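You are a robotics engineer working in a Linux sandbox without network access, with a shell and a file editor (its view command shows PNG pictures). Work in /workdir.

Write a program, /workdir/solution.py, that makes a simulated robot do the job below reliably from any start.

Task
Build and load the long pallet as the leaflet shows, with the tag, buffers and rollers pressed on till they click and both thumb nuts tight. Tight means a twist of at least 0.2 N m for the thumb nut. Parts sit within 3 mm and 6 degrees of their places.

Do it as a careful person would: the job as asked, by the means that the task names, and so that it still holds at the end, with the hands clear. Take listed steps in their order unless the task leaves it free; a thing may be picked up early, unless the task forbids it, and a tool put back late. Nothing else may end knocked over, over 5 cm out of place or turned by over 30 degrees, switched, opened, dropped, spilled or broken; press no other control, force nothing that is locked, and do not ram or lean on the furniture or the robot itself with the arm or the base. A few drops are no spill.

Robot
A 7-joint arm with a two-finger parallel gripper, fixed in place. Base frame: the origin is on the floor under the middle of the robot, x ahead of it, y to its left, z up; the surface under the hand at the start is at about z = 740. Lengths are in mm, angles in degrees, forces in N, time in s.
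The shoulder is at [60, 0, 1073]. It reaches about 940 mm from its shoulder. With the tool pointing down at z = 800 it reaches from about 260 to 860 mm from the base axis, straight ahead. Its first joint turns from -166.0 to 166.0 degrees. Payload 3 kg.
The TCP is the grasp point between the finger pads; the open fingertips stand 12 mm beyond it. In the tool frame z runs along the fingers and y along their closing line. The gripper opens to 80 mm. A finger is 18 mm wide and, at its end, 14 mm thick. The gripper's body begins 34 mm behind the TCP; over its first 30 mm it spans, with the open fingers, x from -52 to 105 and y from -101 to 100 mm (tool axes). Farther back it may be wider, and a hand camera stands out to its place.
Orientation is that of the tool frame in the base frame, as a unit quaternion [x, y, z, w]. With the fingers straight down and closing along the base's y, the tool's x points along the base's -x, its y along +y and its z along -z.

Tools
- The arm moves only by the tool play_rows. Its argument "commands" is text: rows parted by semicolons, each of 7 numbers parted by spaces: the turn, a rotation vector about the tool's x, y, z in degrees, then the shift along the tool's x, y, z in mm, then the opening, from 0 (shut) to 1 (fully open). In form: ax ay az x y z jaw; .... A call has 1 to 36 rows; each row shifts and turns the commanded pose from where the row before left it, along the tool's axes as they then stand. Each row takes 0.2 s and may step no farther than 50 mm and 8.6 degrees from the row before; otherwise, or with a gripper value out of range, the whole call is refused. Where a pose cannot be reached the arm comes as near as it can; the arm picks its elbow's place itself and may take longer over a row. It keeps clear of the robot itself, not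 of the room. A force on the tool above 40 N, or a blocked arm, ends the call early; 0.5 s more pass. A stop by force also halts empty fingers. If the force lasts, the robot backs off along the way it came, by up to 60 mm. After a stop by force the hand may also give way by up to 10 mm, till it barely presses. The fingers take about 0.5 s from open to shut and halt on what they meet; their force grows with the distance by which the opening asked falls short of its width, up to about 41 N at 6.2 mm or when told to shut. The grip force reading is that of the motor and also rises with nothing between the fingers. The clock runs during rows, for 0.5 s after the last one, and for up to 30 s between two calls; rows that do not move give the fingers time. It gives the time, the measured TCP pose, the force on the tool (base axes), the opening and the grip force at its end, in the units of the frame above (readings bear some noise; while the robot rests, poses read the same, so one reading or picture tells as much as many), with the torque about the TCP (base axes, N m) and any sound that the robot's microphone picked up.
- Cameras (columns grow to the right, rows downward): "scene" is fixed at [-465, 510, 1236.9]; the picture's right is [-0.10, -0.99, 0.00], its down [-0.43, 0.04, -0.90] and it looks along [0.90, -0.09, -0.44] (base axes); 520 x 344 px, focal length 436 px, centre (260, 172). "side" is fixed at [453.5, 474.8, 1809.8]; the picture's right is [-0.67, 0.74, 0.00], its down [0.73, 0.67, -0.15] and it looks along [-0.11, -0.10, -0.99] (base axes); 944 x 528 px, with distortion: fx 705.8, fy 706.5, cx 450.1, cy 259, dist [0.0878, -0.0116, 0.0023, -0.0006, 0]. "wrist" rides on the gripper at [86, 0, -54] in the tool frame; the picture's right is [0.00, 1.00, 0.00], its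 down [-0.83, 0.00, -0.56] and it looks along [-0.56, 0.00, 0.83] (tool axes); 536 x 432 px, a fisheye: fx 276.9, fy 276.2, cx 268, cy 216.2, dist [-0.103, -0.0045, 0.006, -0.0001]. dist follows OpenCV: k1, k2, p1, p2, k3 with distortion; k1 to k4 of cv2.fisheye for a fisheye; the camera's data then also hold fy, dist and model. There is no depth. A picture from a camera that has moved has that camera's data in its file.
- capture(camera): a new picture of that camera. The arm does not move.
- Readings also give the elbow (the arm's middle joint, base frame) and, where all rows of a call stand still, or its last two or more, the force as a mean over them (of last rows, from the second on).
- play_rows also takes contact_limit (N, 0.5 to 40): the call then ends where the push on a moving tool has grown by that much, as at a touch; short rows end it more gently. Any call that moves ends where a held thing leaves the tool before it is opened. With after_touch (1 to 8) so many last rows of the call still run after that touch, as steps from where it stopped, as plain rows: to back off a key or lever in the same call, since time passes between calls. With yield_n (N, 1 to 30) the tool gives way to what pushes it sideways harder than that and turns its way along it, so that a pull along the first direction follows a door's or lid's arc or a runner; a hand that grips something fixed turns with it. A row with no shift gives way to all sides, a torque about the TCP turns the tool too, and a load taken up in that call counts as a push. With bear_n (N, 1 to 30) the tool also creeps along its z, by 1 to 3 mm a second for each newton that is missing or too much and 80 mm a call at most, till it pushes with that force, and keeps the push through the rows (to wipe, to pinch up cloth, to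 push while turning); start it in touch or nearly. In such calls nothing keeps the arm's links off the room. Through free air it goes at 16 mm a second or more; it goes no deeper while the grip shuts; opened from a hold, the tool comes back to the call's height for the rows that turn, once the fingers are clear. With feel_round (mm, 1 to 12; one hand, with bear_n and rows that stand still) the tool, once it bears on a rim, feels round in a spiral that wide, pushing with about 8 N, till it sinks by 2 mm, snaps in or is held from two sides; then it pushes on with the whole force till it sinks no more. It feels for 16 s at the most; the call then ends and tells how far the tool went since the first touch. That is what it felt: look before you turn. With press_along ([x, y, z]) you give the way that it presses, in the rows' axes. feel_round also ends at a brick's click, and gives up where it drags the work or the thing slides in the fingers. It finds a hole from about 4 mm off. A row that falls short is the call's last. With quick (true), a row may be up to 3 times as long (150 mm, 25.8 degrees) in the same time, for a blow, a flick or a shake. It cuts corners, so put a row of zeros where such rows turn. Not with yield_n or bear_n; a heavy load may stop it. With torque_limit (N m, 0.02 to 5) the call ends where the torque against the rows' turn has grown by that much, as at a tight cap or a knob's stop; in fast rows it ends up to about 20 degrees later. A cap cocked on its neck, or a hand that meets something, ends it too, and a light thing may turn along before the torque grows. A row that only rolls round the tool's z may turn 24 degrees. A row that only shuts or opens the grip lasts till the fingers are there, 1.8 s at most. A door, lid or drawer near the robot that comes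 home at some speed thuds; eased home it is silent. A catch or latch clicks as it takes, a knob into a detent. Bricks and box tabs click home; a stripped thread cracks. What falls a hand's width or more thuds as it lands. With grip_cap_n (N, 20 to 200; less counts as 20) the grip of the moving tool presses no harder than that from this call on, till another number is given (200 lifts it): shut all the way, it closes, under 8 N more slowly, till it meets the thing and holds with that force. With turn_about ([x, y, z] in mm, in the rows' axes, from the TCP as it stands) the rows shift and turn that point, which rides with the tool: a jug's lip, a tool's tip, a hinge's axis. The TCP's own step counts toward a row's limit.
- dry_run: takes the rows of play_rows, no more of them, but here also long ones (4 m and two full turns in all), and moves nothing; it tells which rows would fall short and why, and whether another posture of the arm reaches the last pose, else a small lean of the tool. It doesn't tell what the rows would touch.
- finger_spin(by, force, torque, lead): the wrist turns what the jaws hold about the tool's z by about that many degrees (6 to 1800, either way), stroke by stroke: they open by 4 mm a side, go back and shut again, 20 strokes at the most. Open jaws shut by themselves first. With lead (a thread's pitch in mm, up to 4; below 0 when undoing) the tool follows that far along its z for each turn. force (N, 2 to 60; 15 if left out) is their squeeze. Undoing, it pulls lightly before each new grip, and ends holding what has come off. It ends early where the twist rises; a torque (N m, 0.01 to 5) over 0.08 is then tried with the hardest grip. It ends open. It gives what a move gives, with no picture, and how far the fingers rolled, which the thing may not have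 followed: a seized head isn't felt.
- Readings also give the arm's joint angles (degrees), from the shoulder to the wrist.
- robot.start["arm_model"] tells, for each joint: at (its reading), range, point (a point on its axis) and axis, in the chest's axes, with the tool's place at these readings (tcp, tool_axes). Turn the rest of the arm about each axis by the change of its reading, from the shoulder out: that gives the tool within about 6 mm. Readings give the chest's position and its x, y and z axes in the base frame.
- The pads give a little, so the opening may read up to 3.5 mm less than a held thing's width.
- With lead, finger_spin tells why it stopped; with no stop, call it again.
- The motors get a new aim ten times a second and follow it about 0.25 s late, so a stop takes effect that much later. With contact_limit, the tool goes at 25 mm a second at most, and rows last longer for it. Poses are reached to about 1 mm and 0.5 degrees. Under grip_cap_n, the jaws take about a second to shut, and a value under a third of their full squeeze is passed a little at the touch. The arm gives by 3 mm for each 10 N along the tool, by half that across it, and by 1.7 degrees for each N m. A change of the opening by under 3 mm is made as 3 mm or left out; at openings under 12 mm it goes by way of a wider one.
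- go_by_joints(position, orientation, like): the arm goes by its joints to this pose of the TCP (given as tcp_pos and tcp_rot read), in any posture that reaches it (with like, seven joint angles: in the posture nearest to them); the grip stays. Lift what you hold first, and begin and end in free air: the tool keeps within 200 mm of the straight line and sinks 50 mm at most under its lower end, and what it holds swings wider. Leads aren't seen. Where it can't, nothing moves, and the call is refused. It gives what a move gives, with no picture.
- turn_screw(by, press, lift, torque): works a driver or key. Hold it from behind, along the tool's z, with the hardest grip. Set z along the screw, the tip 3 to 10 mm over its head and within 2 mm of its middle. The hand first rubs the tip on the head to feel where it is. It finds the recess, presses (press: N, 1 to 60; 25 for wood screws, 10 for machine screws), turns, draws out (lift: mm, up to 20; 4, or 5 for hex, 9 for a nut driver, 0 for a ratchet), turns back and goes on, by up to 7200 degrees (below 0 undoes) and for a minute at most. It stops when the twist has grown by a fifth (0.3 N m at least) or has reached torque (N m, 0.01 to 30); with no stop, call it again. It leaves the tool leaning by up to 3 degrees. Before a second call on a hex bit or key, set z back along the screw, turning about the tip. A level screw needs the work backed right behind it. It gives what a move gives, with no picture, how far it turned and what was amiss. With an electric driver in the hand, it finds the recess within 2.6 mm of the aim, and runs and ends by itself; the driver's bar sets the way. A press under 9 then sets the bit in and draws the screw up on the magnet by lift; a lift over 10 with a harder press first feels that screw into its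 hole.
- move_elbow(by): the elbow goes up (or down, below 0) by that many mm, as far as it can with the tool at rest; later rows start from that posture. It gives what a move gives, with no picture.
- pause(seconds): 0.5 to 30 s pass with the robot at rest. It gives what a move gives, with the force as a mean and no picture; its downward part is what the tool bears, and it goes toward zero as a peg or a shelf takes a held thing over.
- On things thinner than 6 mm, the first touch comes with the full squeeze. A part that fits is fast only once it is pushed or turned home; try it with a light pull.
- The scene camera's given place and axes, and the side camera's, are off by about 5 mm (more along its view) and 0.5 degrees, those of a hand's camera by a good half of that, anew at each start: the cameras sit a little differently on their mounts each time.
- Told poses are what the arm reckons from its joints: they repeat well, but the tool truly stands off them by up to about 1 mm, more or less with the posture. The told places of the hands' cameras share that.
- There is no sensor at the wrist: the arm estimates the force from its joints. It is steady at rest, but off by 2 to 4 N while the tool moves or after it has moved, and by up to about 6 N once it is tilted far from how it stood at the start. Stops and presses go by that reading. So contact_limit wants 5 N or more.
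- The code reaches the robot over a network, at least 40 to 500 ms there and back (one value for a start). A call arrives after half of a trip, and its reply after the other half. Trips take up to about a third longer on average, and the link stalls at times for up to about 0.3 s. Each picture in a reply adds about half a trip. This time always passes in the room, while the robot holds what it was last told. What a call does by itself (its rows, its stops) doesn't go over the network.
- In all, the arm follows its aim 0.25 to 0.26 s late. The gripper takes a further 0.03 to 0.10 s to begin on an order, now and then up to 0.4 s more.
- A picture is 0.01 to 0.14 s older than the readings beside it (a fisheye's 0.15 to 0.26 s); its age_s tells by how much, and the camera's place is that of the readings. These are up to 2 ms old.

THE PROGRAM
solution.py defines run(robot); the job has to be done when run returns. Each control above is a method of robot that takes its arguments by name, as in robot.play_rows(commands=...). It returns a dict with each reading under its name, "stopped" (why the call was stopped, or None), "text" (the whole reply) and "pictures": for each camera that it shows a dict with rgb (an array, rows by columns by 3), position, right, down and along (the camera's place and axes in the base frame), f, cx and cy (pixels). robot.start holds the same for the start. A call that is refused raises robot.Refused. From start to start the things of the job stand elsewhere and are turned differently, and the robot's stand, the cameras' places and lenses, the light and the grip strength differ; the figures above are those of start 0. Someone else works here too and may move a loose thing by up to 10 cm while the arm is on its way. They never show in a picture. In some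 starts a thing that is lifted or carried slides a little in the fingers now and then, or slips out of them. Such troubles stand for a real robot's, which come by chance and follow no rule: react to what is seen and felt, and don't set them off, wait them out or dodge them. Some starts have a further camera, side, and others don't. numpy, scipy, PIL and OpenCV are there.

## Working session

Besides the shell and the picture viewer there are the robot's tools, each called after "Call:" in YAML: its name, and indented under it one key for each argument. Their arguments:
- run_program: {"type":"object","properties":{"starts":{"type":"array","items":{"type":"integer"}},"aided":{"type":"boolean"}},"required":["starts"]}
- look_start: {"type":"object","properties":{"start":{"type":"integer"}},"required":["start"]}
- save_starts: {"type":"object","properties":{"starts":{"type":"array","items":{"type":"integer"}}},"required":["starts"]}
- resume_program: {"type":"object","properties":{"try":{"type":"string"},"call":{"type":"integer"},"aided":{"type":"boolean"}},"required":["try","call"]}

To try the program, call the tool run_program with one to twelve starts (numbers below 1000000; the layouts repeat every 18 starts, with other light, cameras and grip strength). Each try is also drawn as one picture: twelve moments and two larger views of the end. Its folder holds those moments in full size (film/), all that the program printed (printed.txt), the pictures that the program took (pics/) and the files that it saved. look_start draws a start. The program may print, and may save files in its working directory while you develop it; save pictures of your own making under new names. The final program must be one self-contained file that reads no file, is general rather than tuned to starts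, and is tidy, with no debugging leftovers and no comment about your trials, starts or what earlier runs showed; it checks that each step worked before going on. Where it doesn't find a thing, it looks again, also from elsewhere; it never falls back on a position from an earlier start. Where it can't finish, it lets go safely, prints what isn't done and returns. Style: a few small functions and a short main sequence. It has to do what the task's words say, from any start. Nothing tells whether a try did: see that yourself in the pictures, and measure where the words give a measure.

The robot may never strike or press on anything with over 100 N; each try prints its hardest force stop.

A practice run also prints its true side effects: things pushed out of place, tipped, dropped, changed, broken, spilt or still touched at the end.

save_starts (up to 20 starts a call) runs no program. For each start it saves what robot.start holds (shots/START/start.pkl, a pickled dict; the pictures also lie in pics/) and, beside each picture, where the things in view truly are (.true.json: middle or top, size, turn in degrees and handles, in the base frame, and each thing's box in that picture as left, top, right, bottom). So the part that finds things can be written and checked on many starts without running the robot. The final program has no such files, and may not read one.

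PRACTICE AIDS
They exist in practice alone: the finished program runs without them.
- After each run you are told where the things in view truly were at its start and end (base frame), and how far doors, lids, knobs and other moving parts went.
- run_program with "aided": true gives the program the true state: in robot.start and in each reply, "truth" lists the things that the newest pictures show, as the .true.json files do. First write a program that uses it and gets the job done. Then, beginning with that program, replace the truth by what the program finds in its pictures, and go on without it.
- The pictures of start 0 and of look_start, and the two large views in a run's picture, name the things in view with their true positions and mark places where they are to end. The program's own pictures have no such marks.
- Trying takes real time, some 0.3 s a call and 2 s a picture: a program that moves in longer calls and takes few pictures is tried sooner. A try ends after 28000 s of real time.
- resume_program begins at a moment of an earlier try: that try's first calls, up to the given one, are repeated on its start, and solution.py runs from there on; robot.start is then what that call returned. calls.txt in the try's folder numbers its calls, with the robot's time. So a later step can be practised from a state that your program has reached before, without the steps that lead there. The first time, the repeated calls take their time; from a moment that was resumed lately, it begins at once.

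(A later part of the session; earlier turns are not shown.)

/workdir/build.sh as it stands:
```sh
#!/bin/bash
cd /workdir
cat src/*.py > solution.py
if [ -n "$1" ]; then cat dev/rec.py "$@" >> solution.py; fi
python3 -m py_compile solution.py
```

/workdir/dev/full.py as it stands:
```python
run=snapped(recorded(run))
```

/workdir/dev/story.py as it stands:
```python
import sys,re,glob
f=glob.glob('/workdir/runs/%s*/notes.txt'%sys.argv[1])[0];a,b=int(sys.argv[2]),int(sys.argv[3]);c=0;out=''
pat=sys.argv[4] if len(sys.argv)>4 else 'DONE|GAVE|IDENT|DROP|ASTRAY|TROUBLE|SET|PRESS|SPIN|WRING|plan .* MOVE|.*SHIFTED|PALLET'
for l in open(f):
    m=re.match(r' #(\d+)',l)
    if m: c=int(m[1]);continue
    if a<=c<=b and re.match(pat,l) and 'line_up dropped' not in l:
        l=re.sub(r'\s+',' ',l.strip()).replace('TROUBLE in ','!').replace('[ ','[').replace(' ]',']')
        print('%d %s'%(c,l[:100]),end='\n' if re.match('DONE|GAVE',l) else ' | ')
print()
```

```bash
cd /workdir && cat src/70_job.py src/80_main.py
```

```text
# ---------------------------------------------------------------- handling parts

SURVEY = [(x, -85, 170) for x in (370, 230, 60, -110, -280)] + [(x, 45, 170) for x in (-230, 20, 280)]
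LOOK_FROM = 32.0  # the height over a part from which it is examined before it is gripped


def way_down(tool):
    """The direction nearest to straight down that keeps a part between the fingers."""
    way = tool[:3, 1] * tool[2, 1] - UP
    return way / norm(way)


class Worker:
    """Moves parts about the bench with the arm."""

    def __init__(self, robot):
        self.arm = Arm(robot)
        self.bench = self.hold = None
        self.searches = 0

    def start(self):
        pallet, close = calibrate(self.arm, find_pallet(self.arm))
        views = []
        for pos in SURVEY:
            self.arm.move(over(pallet, pos))
            views.append(self.arm.look())
        self.bench = Bench(pallet, views, close)

    def look_from(self, pose):
        """A picture from that pose, or from as much higher as the hand needs room."""
        terrain, self.arm.opening = self.bench.terrain(), 80.0
        room = terrain.room(terrain.wide, [pose], np.vstack([HAND, finger_skin(80)]))[0]
        self.travel(nearest_in_reach(shifted(pose, max(8 - room, 0) * UP), 5))
        return self.arm.look()

    def look_close(self, point, side=0, height=55):
        """A close picture of a point, with the hand turned by that much from the middle of its range."""
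        yaw = bearing(point - SHOULDER) + YAW_MIDDLE + side
        return self.look_from(nearest_in_reach(hand_pose(point + at(spin(yaw), (15, 0, height)), yaw)))

    def track_down(self, changes):
        """Looks closely at the places that have changed, and notes the part if it shows at one of them."""
        found, height = [], 70 if changes.kind.is_long() else 55
        for spot in changes.spots():
            close = [self.look_close(at(self.bench.pallet, spot), side, height) for side in (110, 0, -110)]
            found.append(changes.identify(spot, close))
            if changes.trust(found[-1]) > 0.55:
                break
            self.bench.searched.append(spot)
        self.bench.parts += [part for part in sorted(found, key=changes.trust)[-1:] if changes.trust(part) > 0.35]

    def search(self):
        """Looks for what has changed since the start and, if parts are still lacking then, looks from other places."""
        bench = self.bench
        views = [self.look_from(view.tool) for view in bench.first_views]
        bench.relocate(views[len(SURVEY):])
        bench.review(views[:len(SURVEY)])
        for kind in bench.lacking():
            self.track_down(Changes(bench, views, kind))
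        if not bench.lacking():
            bench.review_seats(views[len(SURVEY):])
        else:
            self.searches += 1
            shift, yaw = ((0, 0), (-70, 20), (70, -20))[self.searches % 3]
            bench.take_stock([self.look_from(over(bench.pallet, (x + shift, y, z), yaw)) for x, y, z in SURVEY])

    def travel(self, target):
        """Goes up, across and down to the target, clear of all on the bench, and higher while a part is lost."""
        arm, terrain = self.arm, self.bench.terrain()
        points = [HAND, finger_skin(round(self.hold.width if self.hold else arm.opening))]
        if self.hold:
            points.append(at(self.hold.held, self.hold.part.kind.shape.edges[:, :3]))
        path = np.array([arm.aim, *between(arm.aim, target, 8)])
        heights = np.maximum(terrain.wide, 0) if len(path) > 4 else terrain.wide
        margin = 45 if self.bench.lacking() and not self.hold else 12
        height = (path[:, 2, 3] + margin - terrain.room(heights, path, np.vstack(points))).max()
        corners = [shifted(T, (height - T[2, 3]) * UP) for T in (arm.aim, target) if height > T[2, 3]]
        arm.move(*corners, target, step=30 if self.hold else 45)

    def rise(self):
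        self.arm.move(shifted(self.arm.pose, -35 * way_down(self.arm.pose)), step=12)

    def choose(self, parts, seat):
        """A hold on one of the parts, or None, and whether it serves for the seat or only for moving the part."""
        for goal_seat in (seat, None):
            options = [option for part in parts for option in plans(self.bench, part, goal_seat, self.arm.aim)]
            for _, hold, goal in sorted(options, key=first)[:8]:
                if self.arm.reaches(hold.tool(), goal):
                    return hold, goal_seat is not None
        return None, False

    def confirm(self, part, view):
        """Puts the part as the close view shows it in the place of what was known of it."""
        self.bench.parts.remove(part)
        found = self.bench.examine(part, view)
        if found is None:
            self.bench.doubted.append(part)
            raise Trouble("it was not where it had been seen")
        self.bench.parts.append(found)
        return found

    def drag(self, part):
        """Draws a part aside under the fingertips, pushes it or tips it over, to where it can be gripped."""
        self.bench.lower_heaps(part.middle())
        cost, tool, shift = min(drags(self.bench, part, self.arm.aim), key=lambda way: way[0] + 10 * random.random())
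        part.fallen = True
        self.bench.dragged.append((part.middle(), shift))
        if cost < np.inf:
            self.arm.opening = 0.0
            self.travel(tool)
            if self.arm.push(-16 * UP, 6, step=1.5):
                self.arm.draw(shift, 6)
            else:
                self.arm.push(1.1 * shift, 10)

    def approach(self, kind, seat):
        """Brings the open hand over a part of that kind and looks at it closely. Returns as `choose` does."""
        arm, parts = self.arm, [p for p in self.bench.parts if p.kind is kind and p.seat is None]
        if not parts:
            raise Trouble("it was not found")
        parts = [p for p in parts if p.fallen] or parts
        hold, serves = self.choose(parts, seat)
        for _ in range(3):
            if hold:
                arm.opening = hold.opening
                self.travel(shifted(hold.tool(), -LOOK_FROM * way_down(hold.tool())))
                part = self.confirm(hold.part, arm.look())
            else:
                part = self.confirm(parts[0], self.look_close(parts[0].middle()))
            hold, serves = self.choose([part], seat)
            if not hold:
                self.drag(part)
                raise Trouble("there was no room to grip it")
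            if norm((hold.tool() - arm.aim)[:2, 3]) < 25 and norm(turn_of(inv(arm.aim) @ hold.tool())) < 25:
                break
        arm.opening = hold.opening
        self.travel(shifted(hold.tool(), -22 * way_down(hold.tool())))
        return hold, serves

    def reach_down(self, tool):
        """Lowers the open hand to that pose."""
        self.arm.centre(tool, way_down(tool))
        self.arm.push(tool[:3, 3] - self.arm.pose[:3, 3], 8, step=5)
        if norm((self.arm.pose - tool)[:3, 3]) > 3:
            raise Trouble("the fingers met something on their way down")

    def grips(self, hold):
        """Whether the fingers stand as that hold would have them."""
        return -1.5 < hold.sense * (hold.width - self.arm.width) < 4.5

    def pick(self, hold):
        arm, part = self.arm, hold.part
        self.bench.missed.append(hold)
        self.reach_down(hold.tool())
        if hold.grazes:
            arm.push(-6 * UP, 6, step=1)
            arm.move(shifted(arm.aim, (arm.pose[2, 3] - arm.aim[2, 3] + 1) * UP))
        arm.grip(0 if hold.sense > 0 else hold.width + 11)
        if not self.grips(hold):
            arm.grip(hold.opening)
            raise Trouble("the fingers did not close on it")
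        self.bench.missed.pop()
        self.bench.parts.remove(part)
        if part.in_stand:
            self.bench.stands.append((part.kind.stand, part.pose))
        off = at(inv(arm.pose), hold.tool()[:3, 3]) * (1, 0, 1)
        self.hold = replace(hold, held=shifted(hold.held, off), part=Part(part.kind, part.pose, quality=part.quality))

    def let_go(self, seat=None):
        """Opens the fingers a little and lifts the hand clear. Returns the part as it was left."""
        arm, hold, self.hold = self.arm, self.hold, None
        part = replace(hold.part, pose=self.bench.pallet @ frame(seat) if seat else arm.pose @ hold.held, seat=seat)
        self.bench.parts.append(part)
        arm.aim = arm.pose
        arm.grip(arm.width + hold.sense * (1 + RELEASE))
        self.rise()
        return part

    def set_down(self):
        """Puts the held part on a free spot of the board."""
        self.travel(shifted(self.arm.aim, 25 * UP))
        goal = spare_goal(self.bench, self.hold, self.bench.free_seat(self.hold.part.kind), self.arm.aim)
        if goal is not None:
            self.travel(shifted(goal, 12 * UP))
        self.arm.push(-(22 if goal is not None else 120) * UP, 6)
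        self.let_go()

    def recover(self):
        """Gets the hand free and empty after a step went wrong."""
        with suppress(Trouble):
            self.rise()
            if self.hold and self.grips(self.hold):
                self.set_down()
        if self.hold and self.grips(self.hold):
            self.arm.push(-150 * UP, 6)
            self.let_go()
        self.hold = None

    def leave(self):
        """Lets go of anything held, and takes the hand up and away from the work."""
        for _ in range(3):
            with suppress(Trouble, self.arm.robot.Refused):
                self.recover()
                return self.arm.move(shifted(self.arm.aim, 80 * UP))

    def sight(self):
        """Looks whether the held part has shifted in the fingers. Returns the pallet's pose as seen from here."""
        hold, bench, view = self.hold, self.bench, self.arm.look()
        shape, expected = hold.part.kind.shape, view.tool @ hold.held
        covers, long = bench.things(), hold.part.kind.is_long()
        near = fit([view], shape, expected, (0.7, 0.3, 0.7, 0.3, 1.5, 0.3), (3, 2, 1.5), covers, view.tool)
        far = fit([view], shape, expected, (4, 0.5, 4, 3 if long else 0.5, 10, 0.5), (12, 9, 7, 5, 3, 2, 1.5), covers,
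                  view.tool, hops=25 * long)
        pose, quality = far if far[1] > 1.2 * near[1] else near
        if quality < 0.25 or not self.grips(hold):
            raise Trouble("the part was not seen in the fingers")
        if shape.apart(pose, expected) > 2:
            hold.held = inv(view.tool) @ pose
        covers = [(shape, pose), *covers[1:]]
        return fit([view], PALLET, bench.pallet, (1, 1, 0.5, 0.01, 0.01, 0.3), (3, 2, 1.5), covers)[0]

    def line_up(self, seat):
        """Holds the part just over the mouth of its seat. Returns the tool's pose for the seat."""
        arm, depth = self.arm, self.hold.part.kind.mouth - seat[2]
        for _ in range(3):
            _, goal = min(goals(self.hold, seat, arm.aim, self.bench.terrain()), key=first, default=(0, None))
            if goal is None:
                raise Trouble("it can't be fitted as it is held")
            self.travel(shifted(goal, (depth + 12) * UP))
            held = self.hold.held
            goal = self.sight() @ inv(self.bench.pallet) @ goal
            if self.hold.held is held:
                arm.move(shifted(goal, (depth + 3.5) * UP), step=10)
                arm.centre(goal, UP)
                return goal
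        raise Trouble("it keeps shifting in the fingers")

    def insert(self, seat):
        """Lowers the held part onto its seat, and feels for the way in where it lands on a rim."""
        arm, kind, clicks = self.arm, self.hold.part.kind, self.arm.clicks

        def short(by):
            return arm.pose[2, 3] - bottom > by and arm.clicks == clicks

        for width in (2, 3, 4):
            bottom = self.line_up(seat)[2, 3]
            for force in (6, 7):
                if short(kind.allowance()):
                    arm.push((bottom - 5 - arm.pose[2, 3]) * UP, force, step=1.5)
            if short(kind.allowance()):
                arm.feel(width, kind.force)
            if kind.clicks and arm.clicks == clicks and not short(3):
                arm.push(-14 * UP, kind.force, step=1.5)
            if not short(2.5):
                return
        raise Trouble("it did not go onto its seat")

    def press(self, kind, seat, force):
        """Presses a part down on its seat with the fingertips."""
        arm, terrain, depth = self.arm, self.bench.terrain(), kind.mouth - seat[2]
        top = self.bench.pallet @ frame(seat) @ frame((0, 0, kind.shape.size()[2] + FINGERTIP))
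        poses = np.array([top @ hand_pose((0, 0, 0), yaw, lean) for yaw in range(0, 360, 30) for lean in (-12, 0, 12)])
        arm.opening = 11.0
        costs = pose_costs(shifted(poses, 6 * UP), arm.opening, terrain, terrain)
        costs += np.abs(wound(poses) - wound(arm.aim)) / 60
        self.travel(shifted(poses[costs.argmin()], (depth + 6) * UP))
        arm.centre(poses[costs.argmin()], UP)
        arm.push(-(depth + 24) * UP, force, step=1.5)
        self.rise()

    def inspect(self, part):
        """Looks at a part on the pallet from two sides. Returns as `Bench.astray` does."""
        front = at(inv(self.bench.pallet), part.middle()) * (1, 1, 0) + (0, -10, 70)
        return self.bench.astray(part, [self.arm.look(), self.look_from(over(self.bench.pallet, front))])

    def reach_nut(self, stud, height):
        """Puts the open fingers round the head of the nut whose foot is at that height."""
        pos = at(self.bench.pallet, (*stud, height + NUT.tip + FINGERTIP))
        tool = hand_pose(pos, bearing(pos - SHOULDER) + YAW_MIDDLE)
        self.arm.opening = NUT.shape.size()[0] + 10
        self.travel(shifted(tool, 20 * UP))
        self.reach_down(tool)

    def wring(self):
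        """Turns the nut on with the hardest grip. Tells whether it bore the full twist."""
        arm = self.arm
        arm.grip(0)
        bore = abs(arm.width - NUT.shape.size()[0]) < 4 and "torque" in (arm.roll(96, 4, torque_limit=NUT_PROOF) or "")
        if bore:
            arm.roll(20, 5)
        arm.grip(NUT.shape.size()[0] + 10)
        return bore


# ---------------------------------------------------------------- the job

MOST_TRIES = 30  # at one step


def fit_part(worker, kind, seat):
    """One try at bringing a part of that kind to the seat. Returns the part if it sits there now."""
    arm, in_the_way = worker.arm, [p for p in worker.bench.strays() if p.kind is not kind]
    hold, serves = worker.approach(in_the_way[0].kind, None) if in_the_way else worker.approach(kind, seat)
    worker.pick(hold)
    if not serves:
        worker.set_down()
        return None
    clicks = arm.clicks
    worker.insert(seat)
    part = worker.let_go(seat)
    for force in (28, 34, None):
        if arm.clicks > clicks:
            return part
        astray = worker.inspect(part)
        if not astray and not kind.clicks:
            return part
        if astray or not force:
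            break
        worker.press(kind, seat, force)
    # A part that sits well and yet doesn't click is upside down.
    part.loosen((astray or part.turned_over()).pose)
    return None


def tighten(worker, nut):
    """Runs the nut some turns down its stud. Tells whether it has been proved tight."""
    stud, height = nut.seat[:2], at(inv(worker.bench.pallet), nut.pose[:3, 3])[2]
    worker.reach_nut(stud, max(height, NEST_FLOOR + 2))
    rolled, resisted = worker.arm.screw(1440)
    if worker.arm.width < NUT.shape.size()[0]:
        worker.bench.parts.remove(nut)
        raise Trouble("it was not on its stud")
    height -= rolled / 360 * THREAD_PITCH
    tight = (resisted or height <= NEST_FLOOR) and worker.wring()
    worker.rise()
    nut.pose = worker.bench.pallet @ frame((*stud, NEST_FLOOR if tight else max(height, NEST_FLOOR)))
    if tight and worker.inspect(nut):
        nut.pose, tight = worker.bench.pallet @ frame((*stud, max(height, NEST_FLOOR))), False
        worker.reach_nut(stud, max(height, NEST_FLOOR + 2))
        worker.arm.screw(-360)
    return tight


def to_do(worker):
    """The kinds and seats that are still to be done, in the leaflet's order."""
    done = [p.seat for p in worker.bench.parts if p.kind is not NUT or p.tight] if worker.bench else []
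    return [(kind, seat) for kind in STEPS for seat in kind.seats if seat not in done]


def attempt(worker, kind, seat):
    part = worker.bench.seated(seat) or fit_part(worker, kind, seat)
    if part and kind is NUT:
        part.tight = tighten(worker, part)


def knocked_off(worker):
    """Looks once more at the parts that nothing holds down. Tells whether any has to be fitted again."""
    for part in worker.bench.parts:
        astray = part.kind in (FLAG, BLUE, ORANGE) and worker.inspect(part)
        if astray:
            part.loosen(astray.pose)
    return bool(to_do(worker))


def build(worker):
    """Works on the first step that isn't done till none is left, and takes stock after each trouble."""
    tries, trouble = Counter(), None
    while to_do(worker) or knocked_off(worker):
        tries.update(to_do(worker)[:1])
        if max(tries.values()) > MOST_TRIES:
            raise Trouble(trouble or "the part would not sit properly")
        try:
            if trouble:
                worker.recover()
                worker.search()
            trouble = None
            attempt(worker, *to_do(worker)[0])
        except (Trouble, worker.arm.robot.Refused) as error:
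            trouble = error


def run(robot):
    worker = Worker(robot)
    try:
        worker.start()
        build(worker)
    except Exception as error:
        print(f"Stopped: {error}.")
    worker.leave()
    left = ", ".join(kind.name for kind, _ in to_do(worker))
    print(f"Not done: {left}." if left else "The pallet is built and loaded.")
```

```bash
cd /workdir && ./build.sh dev/snap.py dev/trace.py dev/full.py && df -h . | tail -1 && free -m
```

```text
/dev/vda        252G  9.8G   72G  13% /
               total        used        free      shared  buff/cache   available
Mem:            3984         368        3341          13         542        3615
Swap:              0           0           0
```

Call:
run_program:
  starts: [160,161,162,163,164,165,166,167,168,169,170,171]

```text
start 160: the program ran to its end; ended at 1077 s after 432 calls; force stops 0; side effects: none; picture: runs/028_start160/film.png
truly, at the start (base frame, mm): dowel pin middle [430.0, 366.0, 765.0], turned -45.0 degrees; nest block middle [209.0, 760.0, 756.0], turned -44.0 degrees; terminal strip middle [112.0, 569.0, 756.0], turned -175.0 degrees; dowel pin middle [469.0, 327.0, 765.0], turned -45.0 degrees; nest block middle [100.0, 776.0, 756.0], turned -40.0 degrees; terminal strip middle [131.0, 487.0, 754.0], turned -141.0 degrees; sensor flag middle [467.0, 233.0, 768.0], turned -45.0 degrees; corner roller middle [516.0, 453.0, 755.0], turned -45.0 degrees; corner roller middle [348.0, 331.0, 755.0], turned 128.0 degrees; corner roller middle [511.0, 501.0, 755.0], turned -18.0 degrees; corner roller middle [477.0, 397.0, 755.0], turned -112.0 degrees; end buffer middle [269.0, 385.0, 757.0], turned 129.0 degrees; thumb nut middle [415.0, 209.0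, 749.0], turned 45.0 degrees; end buffer middle [421.0, 279.0, 757.0], turned -45.0 degrees; thumb nut middle [573.0, 149.0, 748.0], turned 32.0 degrees; data tag middle [515.0, 281.0, 758.0], turned -45.0 degrees
truly, at the end (base frame, mm): dowel pin middle [316.0, 602.0, 773.0], turned -27.0 degrees; nest block middle [319.0, 517.0, 774.0], turned -45.0 degrees; terminal strip middle [318.0, 517.0, 785.0], turned 135.0 degrees; dowel pin middle [275.0, 561.0, 773.0], turned -20.0 degrees; nest block middle [360.0, 557.0, 774.0], turned -45.0 degrees; terminal strip middle [360.0, 558.0, 785.0], turned -45.0 degrees; sensor flag middle [269.0, 523.0, 785.0], turned -45.0 degrees; corner roller middle [294.0, 653.0, 775.0], turned -12.0 degrees; corner roller middle [455.0, 492.0, 775.0], turned 123.0 degrees; corner roller middle [384.0, 421.0, 775.0], turned 12.0 degrees; corner roller middle [224.0, 583.0, 775.0], turned -84.0 degrees; end buffer middle [253.0, 624.0, 775.0], turned 135.0 degrees; thumb nut middle [363.0, 473.0, 785.0], turned 55.0 degrees; end buffer middle [425.0, 451.0, 775.0], turned -46.0 degrees; thumb nut middle [404.0, 514.0, 785.0], turned 58.0 degrees; data tag middle [273.0, 604.0, 767.0], turned -1.0 degrees
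The pallet is built and loaded.

start 161: the program ran to its end; ended at 1333 s after 525 calls; force stops 0; side effects: none; picture: runs/028_start161/film.png
truly, at the start (base frame, mm): dowel pin middle [571.0, 366.0, 765.0], turned -45.0 degrees; nest block middle [350.0, 760.0, 756.0], turned -44.0 degrees; terminal strip middle [267.0, 518.0, 756.0], turned -107.0 degrees; dowel pin middle [610.0, 327.0, 765.0], turned -45.0 degrees; nest block middle [299.0, 709.0, 756.0], turned -47.0 degrees; terminal strip middle [246.0, 629.0, 756.0], turned -125.0 degrees; sensor flag middle [608.0, 233.0, 768.0], turned -45.0 degrees; corner roller middle [573.0, 578.0, 755.0], turned 133.0 degrees; corner roller middle [697.0, 414.0, 755.0], turned -45.0 degrees; corner roller middle [472.0, 355.0, 755.0], turned 162.0 degrees; corner roller middle [621.0, 399.0, 755.0], turned 177.0 degrees; end buffer middle [523.0, 318.0, 757.0], turned -45.0 degrees; thumb nut middle [735.0, 351.0, 756.0], turned 65.0 degrees; end buffer middle [562.0, 279.0, 757.0], turned -45.0 degrees; thumb nut middle [763.0, 200.0, 748.0], turned -9.0 degrees; data tag middle [656.0, 281.0, 758.0], turned -45.0 degrees
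truly, at the end (base frame, mm): dowel pin middle [417.0, 561.0, 773.0], turned -28.0 degrees; nest block middle [460.0, 517.0, 774.0], turned -45.0 degrees; terminal strip middle [461.0, 516.0, 785.0], turned -45.0 degrees; dowel pin middle [458.0, 602.0, 773.0], turned -19.0 degrees; nest block middle [501.0, 558.0, 774.0], turned -46.0 degrees; terminal strip middle [501.0, 558.0, 785.0], turned -45.0 degrees; sensor flag middle [410.0, 523.0, 785.0], turned -45.0 degrees; corner roller middle [525.0, 421.0, 775.0], turned 124.0 degrees; corner roller middle [596.0, 491.0, 775.0], turned -37.0 degrees; corner roller middle [365.0, 583.0, 775.0], turned -177.0 degrees; corner roller middle [436.0, 653.0, 775.0], turned -155.0 degrees; end buffer middle [395.0, 624.0, 775.0], turned -45.0 degrees; thumb nut middle [504.0, 473.0, 785.0], turned 63.0 degrees; end buffer middle [566.0, 450.0, 775.0], turned -46.0 degrees; thumb nut middle [545.0, 513.0, 785.0], turned 8.0 degrees; data tag middle [414.0, 604.0, 767.0], turned 38.0 degrees
The pallet is built and loaded.

start 162: the program ran to its end; ended at 1112 s after 455 calls; force stops 0; side effects: none; picture: runs/028_start162/film.png
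truly, at the start (base frame, mm): dowel pin middle [501.0, 296.0, 765.0], turned -45.0 degrees; nest block middle [279.0, 689.0, 756.0], turned -44.0 degrees; terminal strip middle [211.0, 442.0, 756.0], turned 5.0 degrees; dowel pin middle [540.0, 257.0, 765.0], turned -45.0 degrees; nest block middle [187.0, 680.0, 756.0], turned -30.0 degrees; terminal strip middle [99.0, 564.0, 756.0], turned 15.0 degrees; sensor flag middle [537.0, 163.0, 768.0], turned -45.0 degrees; corner roller middle [309.0, 366.0, 755.0], turned -7.0 degrees; corner roller middle [569.0, 358.0, 755.0], turned 57.0 degrees; corner roller middle [582.0, 286.0, 755.0], turned 52.0 degrees; corner roller middle [599.0, 415.0, 755.0], turned -26.0 degrees; end buffer middle [410.0, 245.0, 757.0], turned 87.0 degrees; thumb nut middle [682.0, 350.0, 753.0], turned 153.0 degrees; end buffer middle [490.0, 251.0, 757.0], turned 70.0 degrees; thumb nut middle [643.0, 115.0, 748.0], turned -28.0 degrees; data tag middle [585.0, 211.0, 758.0], turned -45.0 degrees
truly, at the end (base frame, mm): dowel pin middle [387.0, 531.0, 773.0], turned -22.0 degrees; nest block middle [390.0, 446.0, 774.0], turned -45.0 degrees; terminal strip middle [389.0, 446.0, 785.0], turned -45.0 degrees; dowel pin middle [346.0, 490.0, 773.0], turned -2.0 degrees; nest block middle [430.0, 487.0, 774.0], turned -45.0 degrees; terminal strip middle [430.0, 488.0, 785.0], turned -45.0 degrees; sensor flag middle [339.0, 452.0, 785.0], turned -45.0 degrees; corner roller middle [365.0, 582.0, 775.0], turned 7.0 degrees; corner roller middle [455.0, 350.0, 775.0], turned 54.0 degrees; corner roller middle [294.0, 512.0, 775.0], turned 86.0 degrees; corner roller middle [526.0, 421.0, 775.0], turned -48.0 degrees; end buffer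 middle [496.0, 380.0, 775.0], turned 135.0 degrees; thumb nut middle [433.0, 402.0, 785.0], turned 116.0 degrees; end buffer middle [324.0, 553.0, 775.0], turned 135.0 degrees; thumb nut middle [474.0, 443.0, 785.0], turned -11.0 degrees; data tag middle [344.0, 533.0, 767.0], turned 11.0 degrees
The pallet is built and loaded.

start 163: the program ran to its end; ended at 1092 s after 463 calls; force stops 0; side effects: none; picture: runs/028_start163/film.png
truly, at the start (base frame, mm): dowel pin middle [536.0, 331.0, 765.0], turned -45.0 degrees; nest block middle [315.0, 725.0, 756.0], turned -44.0 degrees; terminal strip middle [97.0, 605.0, 756.0], turned 18.0 degrees; dowel pin middle [575.0, 292.0, 765.0], turned -45.0 degrees; nest block middle [264.0, 674.0, 756.0], turned -47.0 degrees; terminal strip middle [188.0, 487.0, 752.0], turned -26.0 degrees; sensor flag middle [573.0, 198.0, 768.0], turned -45.0 degrees; corner roller middle [587.0, 369.0, 755.0], turned -31.0 degrees; corner roller middle [667.0, 400.0, 755.0], turned -7.0 degrees; corner roller middle [353.0, 390.0, 755.0], turned 134.0 degrees; corner roller middle [619.0, 336.0, 755.0], turned -45.0 degrees; end buffer middle [530.0, 273.0, 757.0], turned 36.0 degrees; thumb nut middle [708.0, 361.0, 756.0], turned -87.0 degrees; end buffer middle [460.0, 318.0, 757.0], turned 141.0 degrees; thumb nut middle [678.0, 198.0, 748.0], turned 118.0 degrees; data tag middle [621.0, 246.0, 758.0], turned -45.0 degrees
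truly, at the end (base frame, mm): dowel pin middle [381.0, 526.0, 773.0], turned -12.0 degrees; nest block middle [465.0, 522.0, 774.0], turned -45.0 degrees; terminal strip middle [425.0, 482.0, 785.0], turned -45.0 degrees; dowel pin middle [422.0, 566.0, 773.0], turned -10.0 degrees; nest block middle [425.0, 482.0, 774.0], turned -45.0 degrees; terminal strip middle [465.0, 523.0, 785.0], turned -45.0 degrees; sensor flag middle [375.0, 488.0, 785.0], turned 135.0 degrees; corner roller middle [490.0, 386.0, 775.0], turned -33.0 degrees; corner roller middle [400.0, 618.0, 775.0], turned 16.0 degrees; corner roller middle [329.0, 548.0, 775.0], turned 143.0 degrees; corner roller middle [561.0, 456.0, 775.0], turned -40.0 degrees; end buffer middle [359.0, 588.0, 775.0], turned 134.0 degrees; thumb nut middle [509.0, 478.0, 785.0], turned -78.0 degrees; end buffer middle [531.0, 415.0, 775.0], turned 135.0 degrees; thumb nut middle [468.0, 437.0, 785.0], turned 131.0 degrees; data tag middle [379.0, 569.0, 767.0], turned 20.0 degrees
The pallet is built and loaded.

start 164: the program ran to its end; ended at 1041 s after 447 calls; force stops 0; side effects: none; picture: runs/028_start164/film.png
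truly, at the start (base frame, mm): dowel pin middle [465.0, 402.0, 765.0], turned -45.0 degrees; nest block middle [244.0, 795.0, 756.0], turned -44.0 degrees; terminal strip middle [179.0, 661.0, 756.0], turned -31.0 degrees; dowel pin middle [504.0, 363.0, 765.0], turned -45.0 degrees; nest block middle [193.0, 745.0, 756.0], turned -47.0 degrees; terminal strip middle [53.0, 634.0, 754.0], turned 32.0 degrees; sensor flag middle [502.0, 269.0, 768.0], turned -45.0 degrees; corner roller middle [448.0, 367.0, 755.0], turned -117.0 degrees; corner roller middle [590.0, 449.0, 755.0], turned -45.0 degrees; corner roller middle [446.0, 634.0, 755.0], turned -40.0 degrees; corner roller middle [554.0, 431.0, 755.0], turned -25.0 degrees; end buffer middle [499.0, 452.0, 757.0], turned -165.0 degrees; thumb nut middle [651.0, 432.0, 756.0], turned 122.0 degrees; end buffer middle [414.0, 322.0, 757.0], turned 76.0 degrees; thumb nut middle [638.0, 295.0, 748.0], turned 53.0 degrees; data tag middle [550.0, 317.0, 758.0], turned -45.0 degrees
truly, at the end (base frame, mm): dowel pin middle [310.0, 596.0, 773.0], turned -18.0 degrees; nest block middle [354.0, 552.0, 774.0], turned -45.0 degrees; terminal strip middle [354.0, 553.0, 785.0], turned -45.0 degrees; dowel pin middle [351.0, 637.0, 773.0], turned -11.0 degrees; nest block middle [395.0, 593.0, 774.0], turned -45.0 degrees; terminal strip middle [395.0, 593.0, 785.0], turned 135.0 degrees; sensor flag middle [303.0, 559.0, 785.0], turned -45.0 degrees; corner roller middle [419.0, 456.0, 775.0], turned -109.0 degrees; corner roller middle [490.0, 526.0, 775.0], turned -29.0 degrees; corner roller middle [259.0, 618.0, 775.0], turned -27.0 degrees; corner roller middle [330.0, 689.0, 775.0], turned 1.0 degrees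; end buffer middle [460.0, 485.0, 775.0], turned 135.0 degrees; thumb nut middle [438.0, 549.0, 785.0], turned 125.0 degrees; end buffer middle [289.0, 659.0, 775.0], turned 135.0 degrees; thumb nut middle [397.0, 508.0, 785.0], turned 63.0 degrees; data tag middle [308.0, 639.0, 767.0], turned -5.0 degrees
The pallet is built and loaded.

start 165: the program ran to its end; ended at 1004 s after 409 calls; force stops 0; side effects: none; picture: runs/028_start165/film.png
truly, at the start (base frame, mm): dowel pin middle [430.0, 366.0, 765.0], turned -45.0 degrees; nest block middle [209.0, 760.0, 756.0], turned -44.0 degrees; terminal strip middle [110.0, 661.0, 756.0], turned -48.0 degrees; dowel pin middle [469.0, 327.0, 765.0], turned -45.0 degrees; nest block middle [158.0, 709.0, 756.0], turned -47.0 degrees; terminal strip middle [-1.0, 641.0, 756.0], turned 122.0 degrees; sensor flag middle [467.0, 233.0, 768.0], turned -45.0 degrees; corner roller middle [434.0, 410.0, 755.0], turned 22.0 degrees; corner roller middle [572.0, 431.0, 755.0], turned 161.0 degrees; corner roller middle [353.0, 346.0, 755.0], turned -51.0 degrees; corner roller middle [521.0, 441.0, 755.0], turned -141.0 degrees; end buffer middle [532.0, 482.0, 757.0], turned -127.0 degrees; thumb nut middle [631.0, 365.0, 756.0], turned 141.0 degrees; end buffer middle [383.0, 310.0, 757.0], turned 10.0 degrees; thumb nut middle [537.0, 165.0, 748.0], turned -134.0 degrees; data tag middle [515.0, 281.0, 758.0], turned -45.0 degrees
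truly, at the end (base frame, mm): dowel pin middle [316.0, 601.0, 773.0], turned -25.0 degrees; nest block middle [360.0, 557.0, 774.0], turned -45.0 degrees; terminal strip middle [318.0, 517.0, 785.0], turned -45.0 degrees; dowel pin middle [275.0, 561.0, 773.0], turned -23.0 degrees; nest block middle [319.0, 517.0, 774.0], turned -45.0 degrees; terminal strip middle [360.0, 557.0, 785.0], turned 135.0 degrees; sensor flag middle [268.0, 523.0, 785.0], turned -45.0 degrees; corner roller middle [384.0, 421.0, 775.0], turned 66.0 degrees; corner roller middle [224.0, 583.0, 775.0], turned -159.0 degrees; corner roller middle [294.0, 653.0, 775.0], turned -33.0 degrees; corner roller middle [455.0, 491.0, 775.0], turned -140.0 degrees; end buffer middle [253.0, 624.0, 775.0], turned -46.0 degrees; thumb nut middle [362.0, 473.0, 785.0], turned 152.0 degrees; end buffer middle [425.0, 451.0, 775.0], turned -45.0 degrees; thumb nut middle [404.0, 514.0, 785.0], turned -110.0 degrees; data tag middle [273.0, 604.0, 767.0], turned 0.0 degrees
The pallet is built and loaded.

start 166: the program ran to its end; ended at 1356 s after 555 calls; force stops 0; side effects: none; picture: runs/028_start166/film.png
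truly, at the start (base frame, mm): dowel pin middle [501.0, 437.0, 765.0], turned -45.0 degrees; nest block middle [279.0, 831.0, 756.0], turned -44.0 degrees; terminal strip middle [180.0, 732.0, 756.0], turned -48.0 degrees; dowel pin middle [540.0, 398.0, 765.0], turned -45.0 degrees; nest block middle [228.0, 780.0, 756.0], turned -47.0 degrees; terminal strip middle [181.0, 591.0, 755.0], turned 89.0 degrees; sensor flag middle [537.0, 304.0, 768.0], turned -45.0 degrees; corner roller middle [582.0, 500.0, 755.0], turned -43.0 degrees; corner roller middle [422.0, 400.0, 755.0], turned -112.0 degrees; corner roller middle [344.0, 468.0, 755.0], turned 123.0 degrees; corner roller middle [545.0, 453.0, 755.0], turned -102.0 degrees; end buffer middle [587.0, 564.0, 757.0], turned 41.0 degrees; thumb nut middle [694.0, 402.0, 756.0], turned -31.0 degrees; end buffer middle [470.0, 326.0, 757.0], turned 149.0 degrees; thumb nut middle [511.0, 248.0, 753.0], turned 137.0 degrees; data tag middle [585.0, 352.0, 758.0], turned -45.0 degrees
truly, at the end (base frame, mm): dowel pin middle [387.0, 672.0, 773.0], turned -32.0 degrees; nest block middle [390.0, 588.0, 774.0], turned -45.0 degrees; terminal strip middle [390.0, 589.0, 785.0], turned -45.0 degrees; dowel pin middle [346.0, 632.0, 773.0], turned -15.0 degrees; nest block middle [431.0, 628.0, 774.0], turned -45.0 degrees; terminal strip middle [431.0, 628.0, 785.0], turned 135.0 degrees; sensor flag middle [339.0, 594.0, 785.0], turned -45.0 degrees; corner roller middle [526.0, 562.0, 775.0], turned -37.0 degrees; corner roller middle [365.0, 724.0, 775.0], turned -104.0 degrees; corner roller middle [294.0, 654.0, 775.0], turned 129.0 degrees; corner roller middle [455.0, 492.0, 775.0], turned -103.0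 degrees; end buffer middle [324.0, 695.0, 775.0], turned 135.0 degrees; thumb nut middle [474.0, 584.0, 785.0], turned -36.0 degrees; end buffer middle [496.0, 521.0, 775.0], turned 135.0 degrees; thumb nut middle [433.0, 544.0, 785.0], turned -23.0 degrees; data tag middle [344.0, 675.0, 767.0], turned 3.0 degrees
The pallet is built and loaded.

start 167: the program ran to its end; ended at 1562 s after 616 calls; force stops 0; side effects: none; picture: runs/028_start167/film.png
truly, at the start (base frame, mm): dowel pin middle [571.0, 366.0, 765.0], turned -45.0 degrees; nest block middle [367.0, 777.0, 756.0], turned -47.0 degrees; terminal strip middle [252.0, 559.0, 756.0], turned -54.0 degrees; dowel pin middle [610.0, 327.0, 765.0], turned -45.0 degrees; nest block middle [339.0, 729.0, 756.0], turned -45.0 degrees; terminal strip middle [127.0, 641.0, 755.0], turned -82.0 degrees; sensor flag middle [608.0, 233.0, 768.0], turned -45.0 degrees; corner roller middle [408.0, 397.0, 755.0], turned 45.0 degrees; corner roller middle [697.0, 414.0, 755.0], turned -45.0 degrees; corner roller middle [615.0, 410.0, 755.0], turned -45.0 degrees; corner roller middle [538.0, 327.0, 755.0], turned -25.0 degrees; end buffer middle [490.0, 317.0, 757.0], turned 51.0 degrees; thumb nut middle [566.0, 213.0, 756.0], turned -147.0 degrees; end buffer middle [562.0, 279.0, 757.0], turned -45.0 degrees; thumb nut middle [690.0, 190.0, 748.0], turned -32.0 degrees; data tag middle [656.0, 281.0, 758.0], turned -45.0 degrees
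truly, at the end (base frame, mm): dowel pin middle [417.0, 561.0, 773.0], turned -33.0 degrees; nest block middle [460.0, 517.0, 774.0], turned -45.0 degrees; terminal strip middle [460.0, 517.0, 785.0], turned -45.0 degrees; dowel pin middle [457.0, 602.0, 773.0], turned -30.0 degrees; nest block middle [501.0, 557.0, 774.0], turned -45.0 degrees; terminal strip middle [502.0, 557.0, 785.0], turned -45.0 degrees; sensor flag middle [410.0, 523.0, 785.0], turned -45.0 degrees; corner roller middle [365.0, 583.0, 775.0], turned 64.0 degrees; corner roller middle [436.0, 653.0, 775.0], turned 20.0 degrees; corner roller middle [526.0, 421.0, 775.0], turned -37.0 degrees; corner roller middle [597.0, 492.0, 775.0], turned -10.0 degrees; end buffer middle [395.0, 624.0, 775.0], turned 135.0 degrees; thumb nut middle [545.0, 514.0, 785.0], turned -138.0 degrees; end buffer middle [567.0, 451.0, 775.0], turned -45.0 degrees; thumb nut middle [504.0, 473.0, 785.0], turned -149.0 degrees; data tag middle [415.0, 604.0, 767.0], turned -2.0 degrees
The pallet is built and loaded.

start 168: the program ran to its end; ended at 1298 s after 594 calls; force stops 0; side effects: none; picture: runs/028_start168/film.png
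truly, at the start (base frame, mm): dowel pin middle [465.0, 402.0, 765.0], turned -45.0 degrees; nest block middle [255.0, 794.0, 756.0], turned 135.0 degrees; terminal strip middle [169.0, 551.0, 756.0], turned -56.0 degrees; dowel pin middle [504.0, 363.0, 765.0], turned -45.0 degrees; nest block middle [193.0, 745.0, 756.0], turned -47.0 degrees; terminal strip middle [91.0, 627.0, 756.0], turned 0.0 degrees; sensor flag middle [502.0, 269.0, 768.0], turned -45.0 degrees; corner roller middle [491.0, 465.0, 755.0], turned -38.0 degrees; corner roller middle [588.0, 434.0, 755.0], turned -78.0 degrees; corner roller middle [532.0, 446.0, 755.0], turned 109.0 degrees; corner roller middle [344.0, 407.0, 755.0], turned 8.0 degrees; end buffer middle [437.0, 354.0, 757.0], turned 122.0 degrees; thumb nut middle [456.0, 238.0, 749.0], turned 10.0 degrees; end buffer middle [411.0, 310.0, 757.0], turned -142.0 degrees; thumb nut middle [627.0, 209.0, 748.0], turned -36.0 degrees; data tag middle [550.0, 317.0, 758.0], turned -45.0 degrees
truly, at the end (base frame, mm): dowel pin middle [310.0, 596.0, 773.0], turned -16.0 degrees; nest block middle [354.0, 553.0, 774.0], turned 135.0 degrees; terminal strip middle [355.0, 553.0, 785.0], turned -46.0 degrees; dowel pin middle [352.0, 637.0, 773.0], turned -21.0 degrees; nest block middle [395.0, 593.0, 774.0], turned -45.0 degrees; terminal strip middle [395.0, 593.0, 785.0], turned -45.0 degrees; sensor flag middle [304.0, 559.0, 785.0], turned -45.0 degrees; corner roller middle [419.0, 456.0, 775.0], turned -18.0 degrees; corner roller middle [490.0, 527.0, 775.0], turned -67.0 degrees; corner roller middle [259.0, 618.0, 775.0], turned 132.0 degrees; corner roller middle [330.0, 689.0, 775.0], turned 23.0 degrees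; end buffer middle [461.0, 486.0, 775.0], turned 134.0 degrees; thumb nut middle [398.0, 508.0, 785.0], turned 7.0 degrees; end buffer middle [289.0, 659.0, 775.0], turned -46.0 degrees; thumb nut middle [439.0, 549.0, 785.0], turned -26.0 degrees; data tag middle [309.0, 639.0, 767.0], turned -7.0 degrees
The pallet is built and loaded.

start 169: the program ran to its end; ended at 1097 s after 416 calls; force stops 0; side effects: none; picture: runs/028_start169/film.png
truly, at the start (base frame, mm): dowel pin middle [359.0, 366.0, 765.0], turned -45.0 degrees; nest block middle [138.0, 760.0, 756.0], turned -44.0 degrees; terminal strip middle [50.0, 501.0, 755.0], turned -130.0 degrees; dowel pin middle [398.0, 327.0, 765.0], turned -45.0 degrees; nest block middle [87.0, 709.0, 756.0], turned -47.0 degrees; terminal strip middle [-50.0, 640.0, 756.0], turned 130.0 degrees; sensor flag middle [396.0, 233.0, 768.0], turned -45.0 degrees; corner roller middle [499.0, 418.0, 755.0], turned 41.0 degrees; corner roller middle [417.0, 522.0, 755.0], turned -10.0 degrees; corner roller middle [278.0, 377.0, 755.0], turned -76.0 degrees; corner roller middle [460.0, 430.0, 755.0], turned 139.0 degrees; end buffer middle [407.0, 392.0, 757.0], turned -62.0 degrees; thumb nut middle [547.0, 327.0, 756.0], turned -31.0 degrees; end buffer middle [330.0, 279.0, 757.0], turned -127.0 degrees; thumb nut middle [516.0, 254.0, 748.0], turned 22.0 degrees; data tag middle [444.0, 281.0, 758.0], turned -45.0 degrees
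truly, at the end (base frame, mm): dowel pin middle [204.0, 561.0, 773.0], turned -19.0 degrees; nest block middle [248.0, 517.0, 774.0], turned -45.0 degrees; terminal strip middle [249.0, 517.0, 785.0], turned -45.0 degrees; dowel pin middle [245.0, 601.0, 773.0], turned -11.0 degrees; nest block middle [289.0, 557.0, 774.0], turned -45.0 degrees; terminal strip middle [289.0, 557.0, 785.0], turned 135.0 degrees; sensor flag middle [197.0, 523.0, 785.0], turned -45.0 degrees; corner roller middle [384.0, 491.0, 775.0], turned 58.0 degrees; corner roller middle [152.0, 583.0, 775.0], turned 11.0 degrees; corner roller middle [223.0, 653.0, 775.0], turned -56.0 degrees; corner roller middle [313.0, 421.0, 775.0], turned 145.0 degrees; end buffer middle [354.0, 450.0, 775.0], turned -46.0 degrees; thumb nut middle [332.0, 513.0, 785.0], turned -27.0 degrees; end buffer middle [182.0, 624.0, 775.0], turned -46.0 degrees; thumb nut middle [291.0, 473.0, 785.0], turned 31.0 degrees; data tag middle [202.0, 604.0, 767.0], turned 16.0 degrees
The pallet is built and loaded.

start 170: the program ran to its end; ended at 1109 s after 448 calls; force stops 0; side effects: none; picture: runs/028_start170/film.png
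truly, at the start (base frame, mm): dowel pin middle [501.0, 366.0, 765.0], turned -45.0 degrees; nest block middle [279.0, 760.0, 756.0], turned -44.0 degrees; terminal strip middle [81.0, 681.0, 756.0], turned 149.0 degrees; dowel pin middle [540.0, 327.0, 765.0], turned -45.0 degrees; nest block middle [228.0, 709.0, 756.0], turned -47.0 degrees; terminal strip middle [158.0, 539.0, 754.0], turned -61.0 degrees; sensor flag middle [537.0, 233.0, 768.0], turned -45.0 degrees; corner roller middle [337.0, 406.0, 755.0], turned 21.0 degrees; corner roller middle [481.0, 602.0, 755.0], turned -104.0 degrees; corner roller middle [574.0, 455.0, 755.0], turned -79.0 degrees; corner roller middle [629.0, 426.0, 755.0], turned -155.0 degrees; end buffer middle [435.0, 327.0, 757.0], turned -9.0 degrees; thumb nut middle [679.0, 399.0, 756.0], turned 160.0 degrees; end buffer middle [491.0, 279.0, 757.0], turned -45.0 degrees; thumb nut middle [557.0, 191.0, 756.0], turned 129.0 degrees; data tag middle [585.0, 281.0, 758.0], turned -45.0 degrees
truly, at the end (base frame, mm): dowel pin middle [387.0, 602.0, 773.0], turned -26.0 degrees; nest block middle [389.0, 517.0, 774.0], turned -45.0 degrees; terminal strip middle [389.0, 517.0, 785.0], turned 135.0 degrees; dowel pin middle [346.0, 561.0, 773.0], turned -22.0 degrees; nest block middle [431.0, 558.0, 774.0], turned -45.0 degrees; terminal strip middle [431.0, 558.0, 785.0], turned -45.0 degrees; sensor flag middle [339.0, 523.0, 785.0], turned -45.0 degrees; corner roller middle [365.0, 653.0, 775.0], turned 40.0 degrees; corner roller middle [455.0, 421.0, 775.0], turned -113.0 degrees; corner roller middle [526.0, 491.0, 775.0], turned -70.0 degrees; corner roller middle [294.0, 583.0, 775.0], turned -128.0 degrees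; end buffer middle [324.0, 624.0, 775.0], turned 135.0 degrees; thumb nut middle [474.0, 514.0, 785.0], turned 146.0 degrees; end buffer middle [496.0, 451.0, 775.0], turned -45.0 degrees; thumb nut middle [433.0, 473.0, 785.0], turned 138.0 degrees; data tag middle [344.0, 604.0, 767.0], turned 12.0 degrees
The pallet is built and loaded.

start 171: the program ran to its end; ended at 1135 s after 504 calls; force stops 0; side effects: none; picture: runs/028_start171/film.png
truly, at the start (base frame, mm): dowel pin middle [607.0, 402.0, 765.0], turned -45.0 degrees; nest block middle [385.0, 795.0, 756.0], turned -44.0 degrees; terminal strip middle [211.0, 690.0, 756.0], turned -134.0 degrees; dowel pin middle [646.0, 363.0, 765.0], turned -45.0 degrees; nest block middle [330.0, 689.0, 756.0], turned -140.0 degrees; terminal strip middle [288.0, 543.0, 754.0], turned 49.0 degrees; sensor flag middle [643.0, 269.0, 768.0], turned -45.0 degrees; corner roller middle [707.0, 516.0, 755.0], turned 118.0 degrees; corner roller middle [674.0, 487.0, 755.0], turned -82.0 degrees; corner roller middle [605.0, 349.0, 755.0], turned 142.0 degrees; corner roller middle [665.0, 396.0, 755.0], turned 95.0 degrees; end buffer middle [431.0, 441.0, 757.0], turned -26.0 degrees; thumb nut middle [754.0, 405.0, 756.0], turned 110.0 degrees; end buffer middle [530.0, 418.0, 757.0], turned 98.0 degrees; thumb nut middle [712.0, 200.0, 748.0], turned -87.0 degrees; data tag middle [692.0, 317.0, 758.0], turned -45.0 degrees
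truly, at the end (base frame, mm): dowel pin middle [452.0, 596.0, 773.0], turned -28.0 degrees; nest block middle [496.0, 552.0, 774.0], turned -45.0 degrees; terminal strip middle [496.0, 552.0, 785.0], turned -45.0 degrees; dowel pin middle [493.0, 637.0, 773.0], turned -27.0 degrees; nest block middle [537.0, 593.0, 774.0], turned -45.0 degrees; terminal strip middle [537.0, 592.0, 785.0], turned 135.0 degrees; sensor flag middle [446.0, 559.0, 785.0], turned -45.0 degrees; corner roller middle [561.0, 456.0, 775.0], turned 105.0 degrees; corner roller middle [400.0, 618.0, 775.0], turned -61.0 degrees; corner roller middle [632.0, 527.0, 775.0], turned 160.0 degrees; corner roller middle [471.0, 689.0, 775.0], turned 109.0 degrees; end buffer middle [430.0, 659.0, 775.0], turned -45.0 degrees; thumb nut middle [539.0, 508.0, 785.0], turned 108.0 degrees; end buffer middle [602.0, 486.0, 775.0], turned 135.0 degrees; thumb nut middle [580.0, 549.0, 785.0], turned -75.0 degrees; data tag middle [450.0, 639.0, 767.0], turned -6.0 degrees
The pallet is built and loaded.
```

View /workdir/runs/028_start167/film.png

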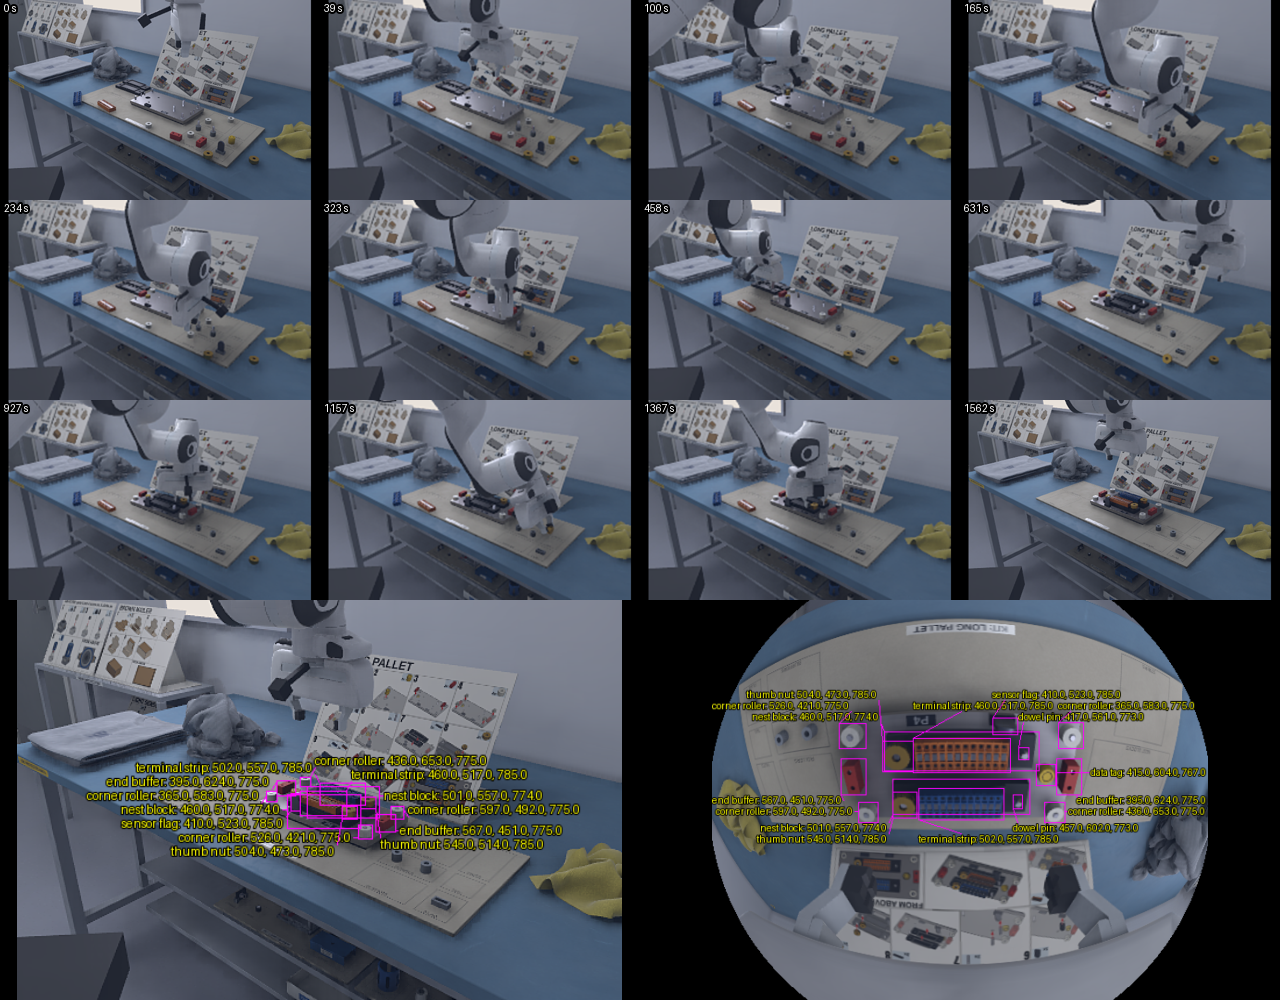

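```bash
cd /workdir && ./build.sh && cp solution.py tmp/solution_028.py && ls runs/028_start160 && head -5 runs/028_start160/calls.txt && cat dev/st.sh && for s in $(seq 160 171); do echo "== $s"; dev/st.sh 028_start$s 0 9999 'Trouble|trouble|slip|thud|drag' 2>/dev/null | cut -c1-170 | head -12; done
```

```text
calls.txt
film
film.png
log.pk
notes.txt
pics
printed.txt
snaps.pk
solution.py
1 0.1 s capture
2 5.1 s play_rows
3 5.2 s capture
4 9.0 s play_rows
5 9.1 s capture
#!/bin/bash
cd /workdir; python3 dev/story.py $1 $2 $3 "${4:-DONE|GAVE|IDENT|DROP|ASTRAY|TROUBLE|PALLET|NOWAY|DRAG|SET}" | sed 's/!line_up//g; s/\.[0-9]\?\([] ]\)/\1/g; s/cost [0-9]* //g; s/wound -\?[0-9]* //g; s/approach there was no room to grip it/noroom/g; s/ at \[/ [/g; s/thumb //g; s/nest //g' | tr '\n' ' ' | sed 's/[0-9]* DONE /\n+/g' | tr '\n' ' '; echo
== 160
 
== 161
 
== 162
 
== 163
 
== 164
 
== 165
 
== 166
 
== 167
 
== 168
 
== 169
 
== 170
 
== 171
 
```

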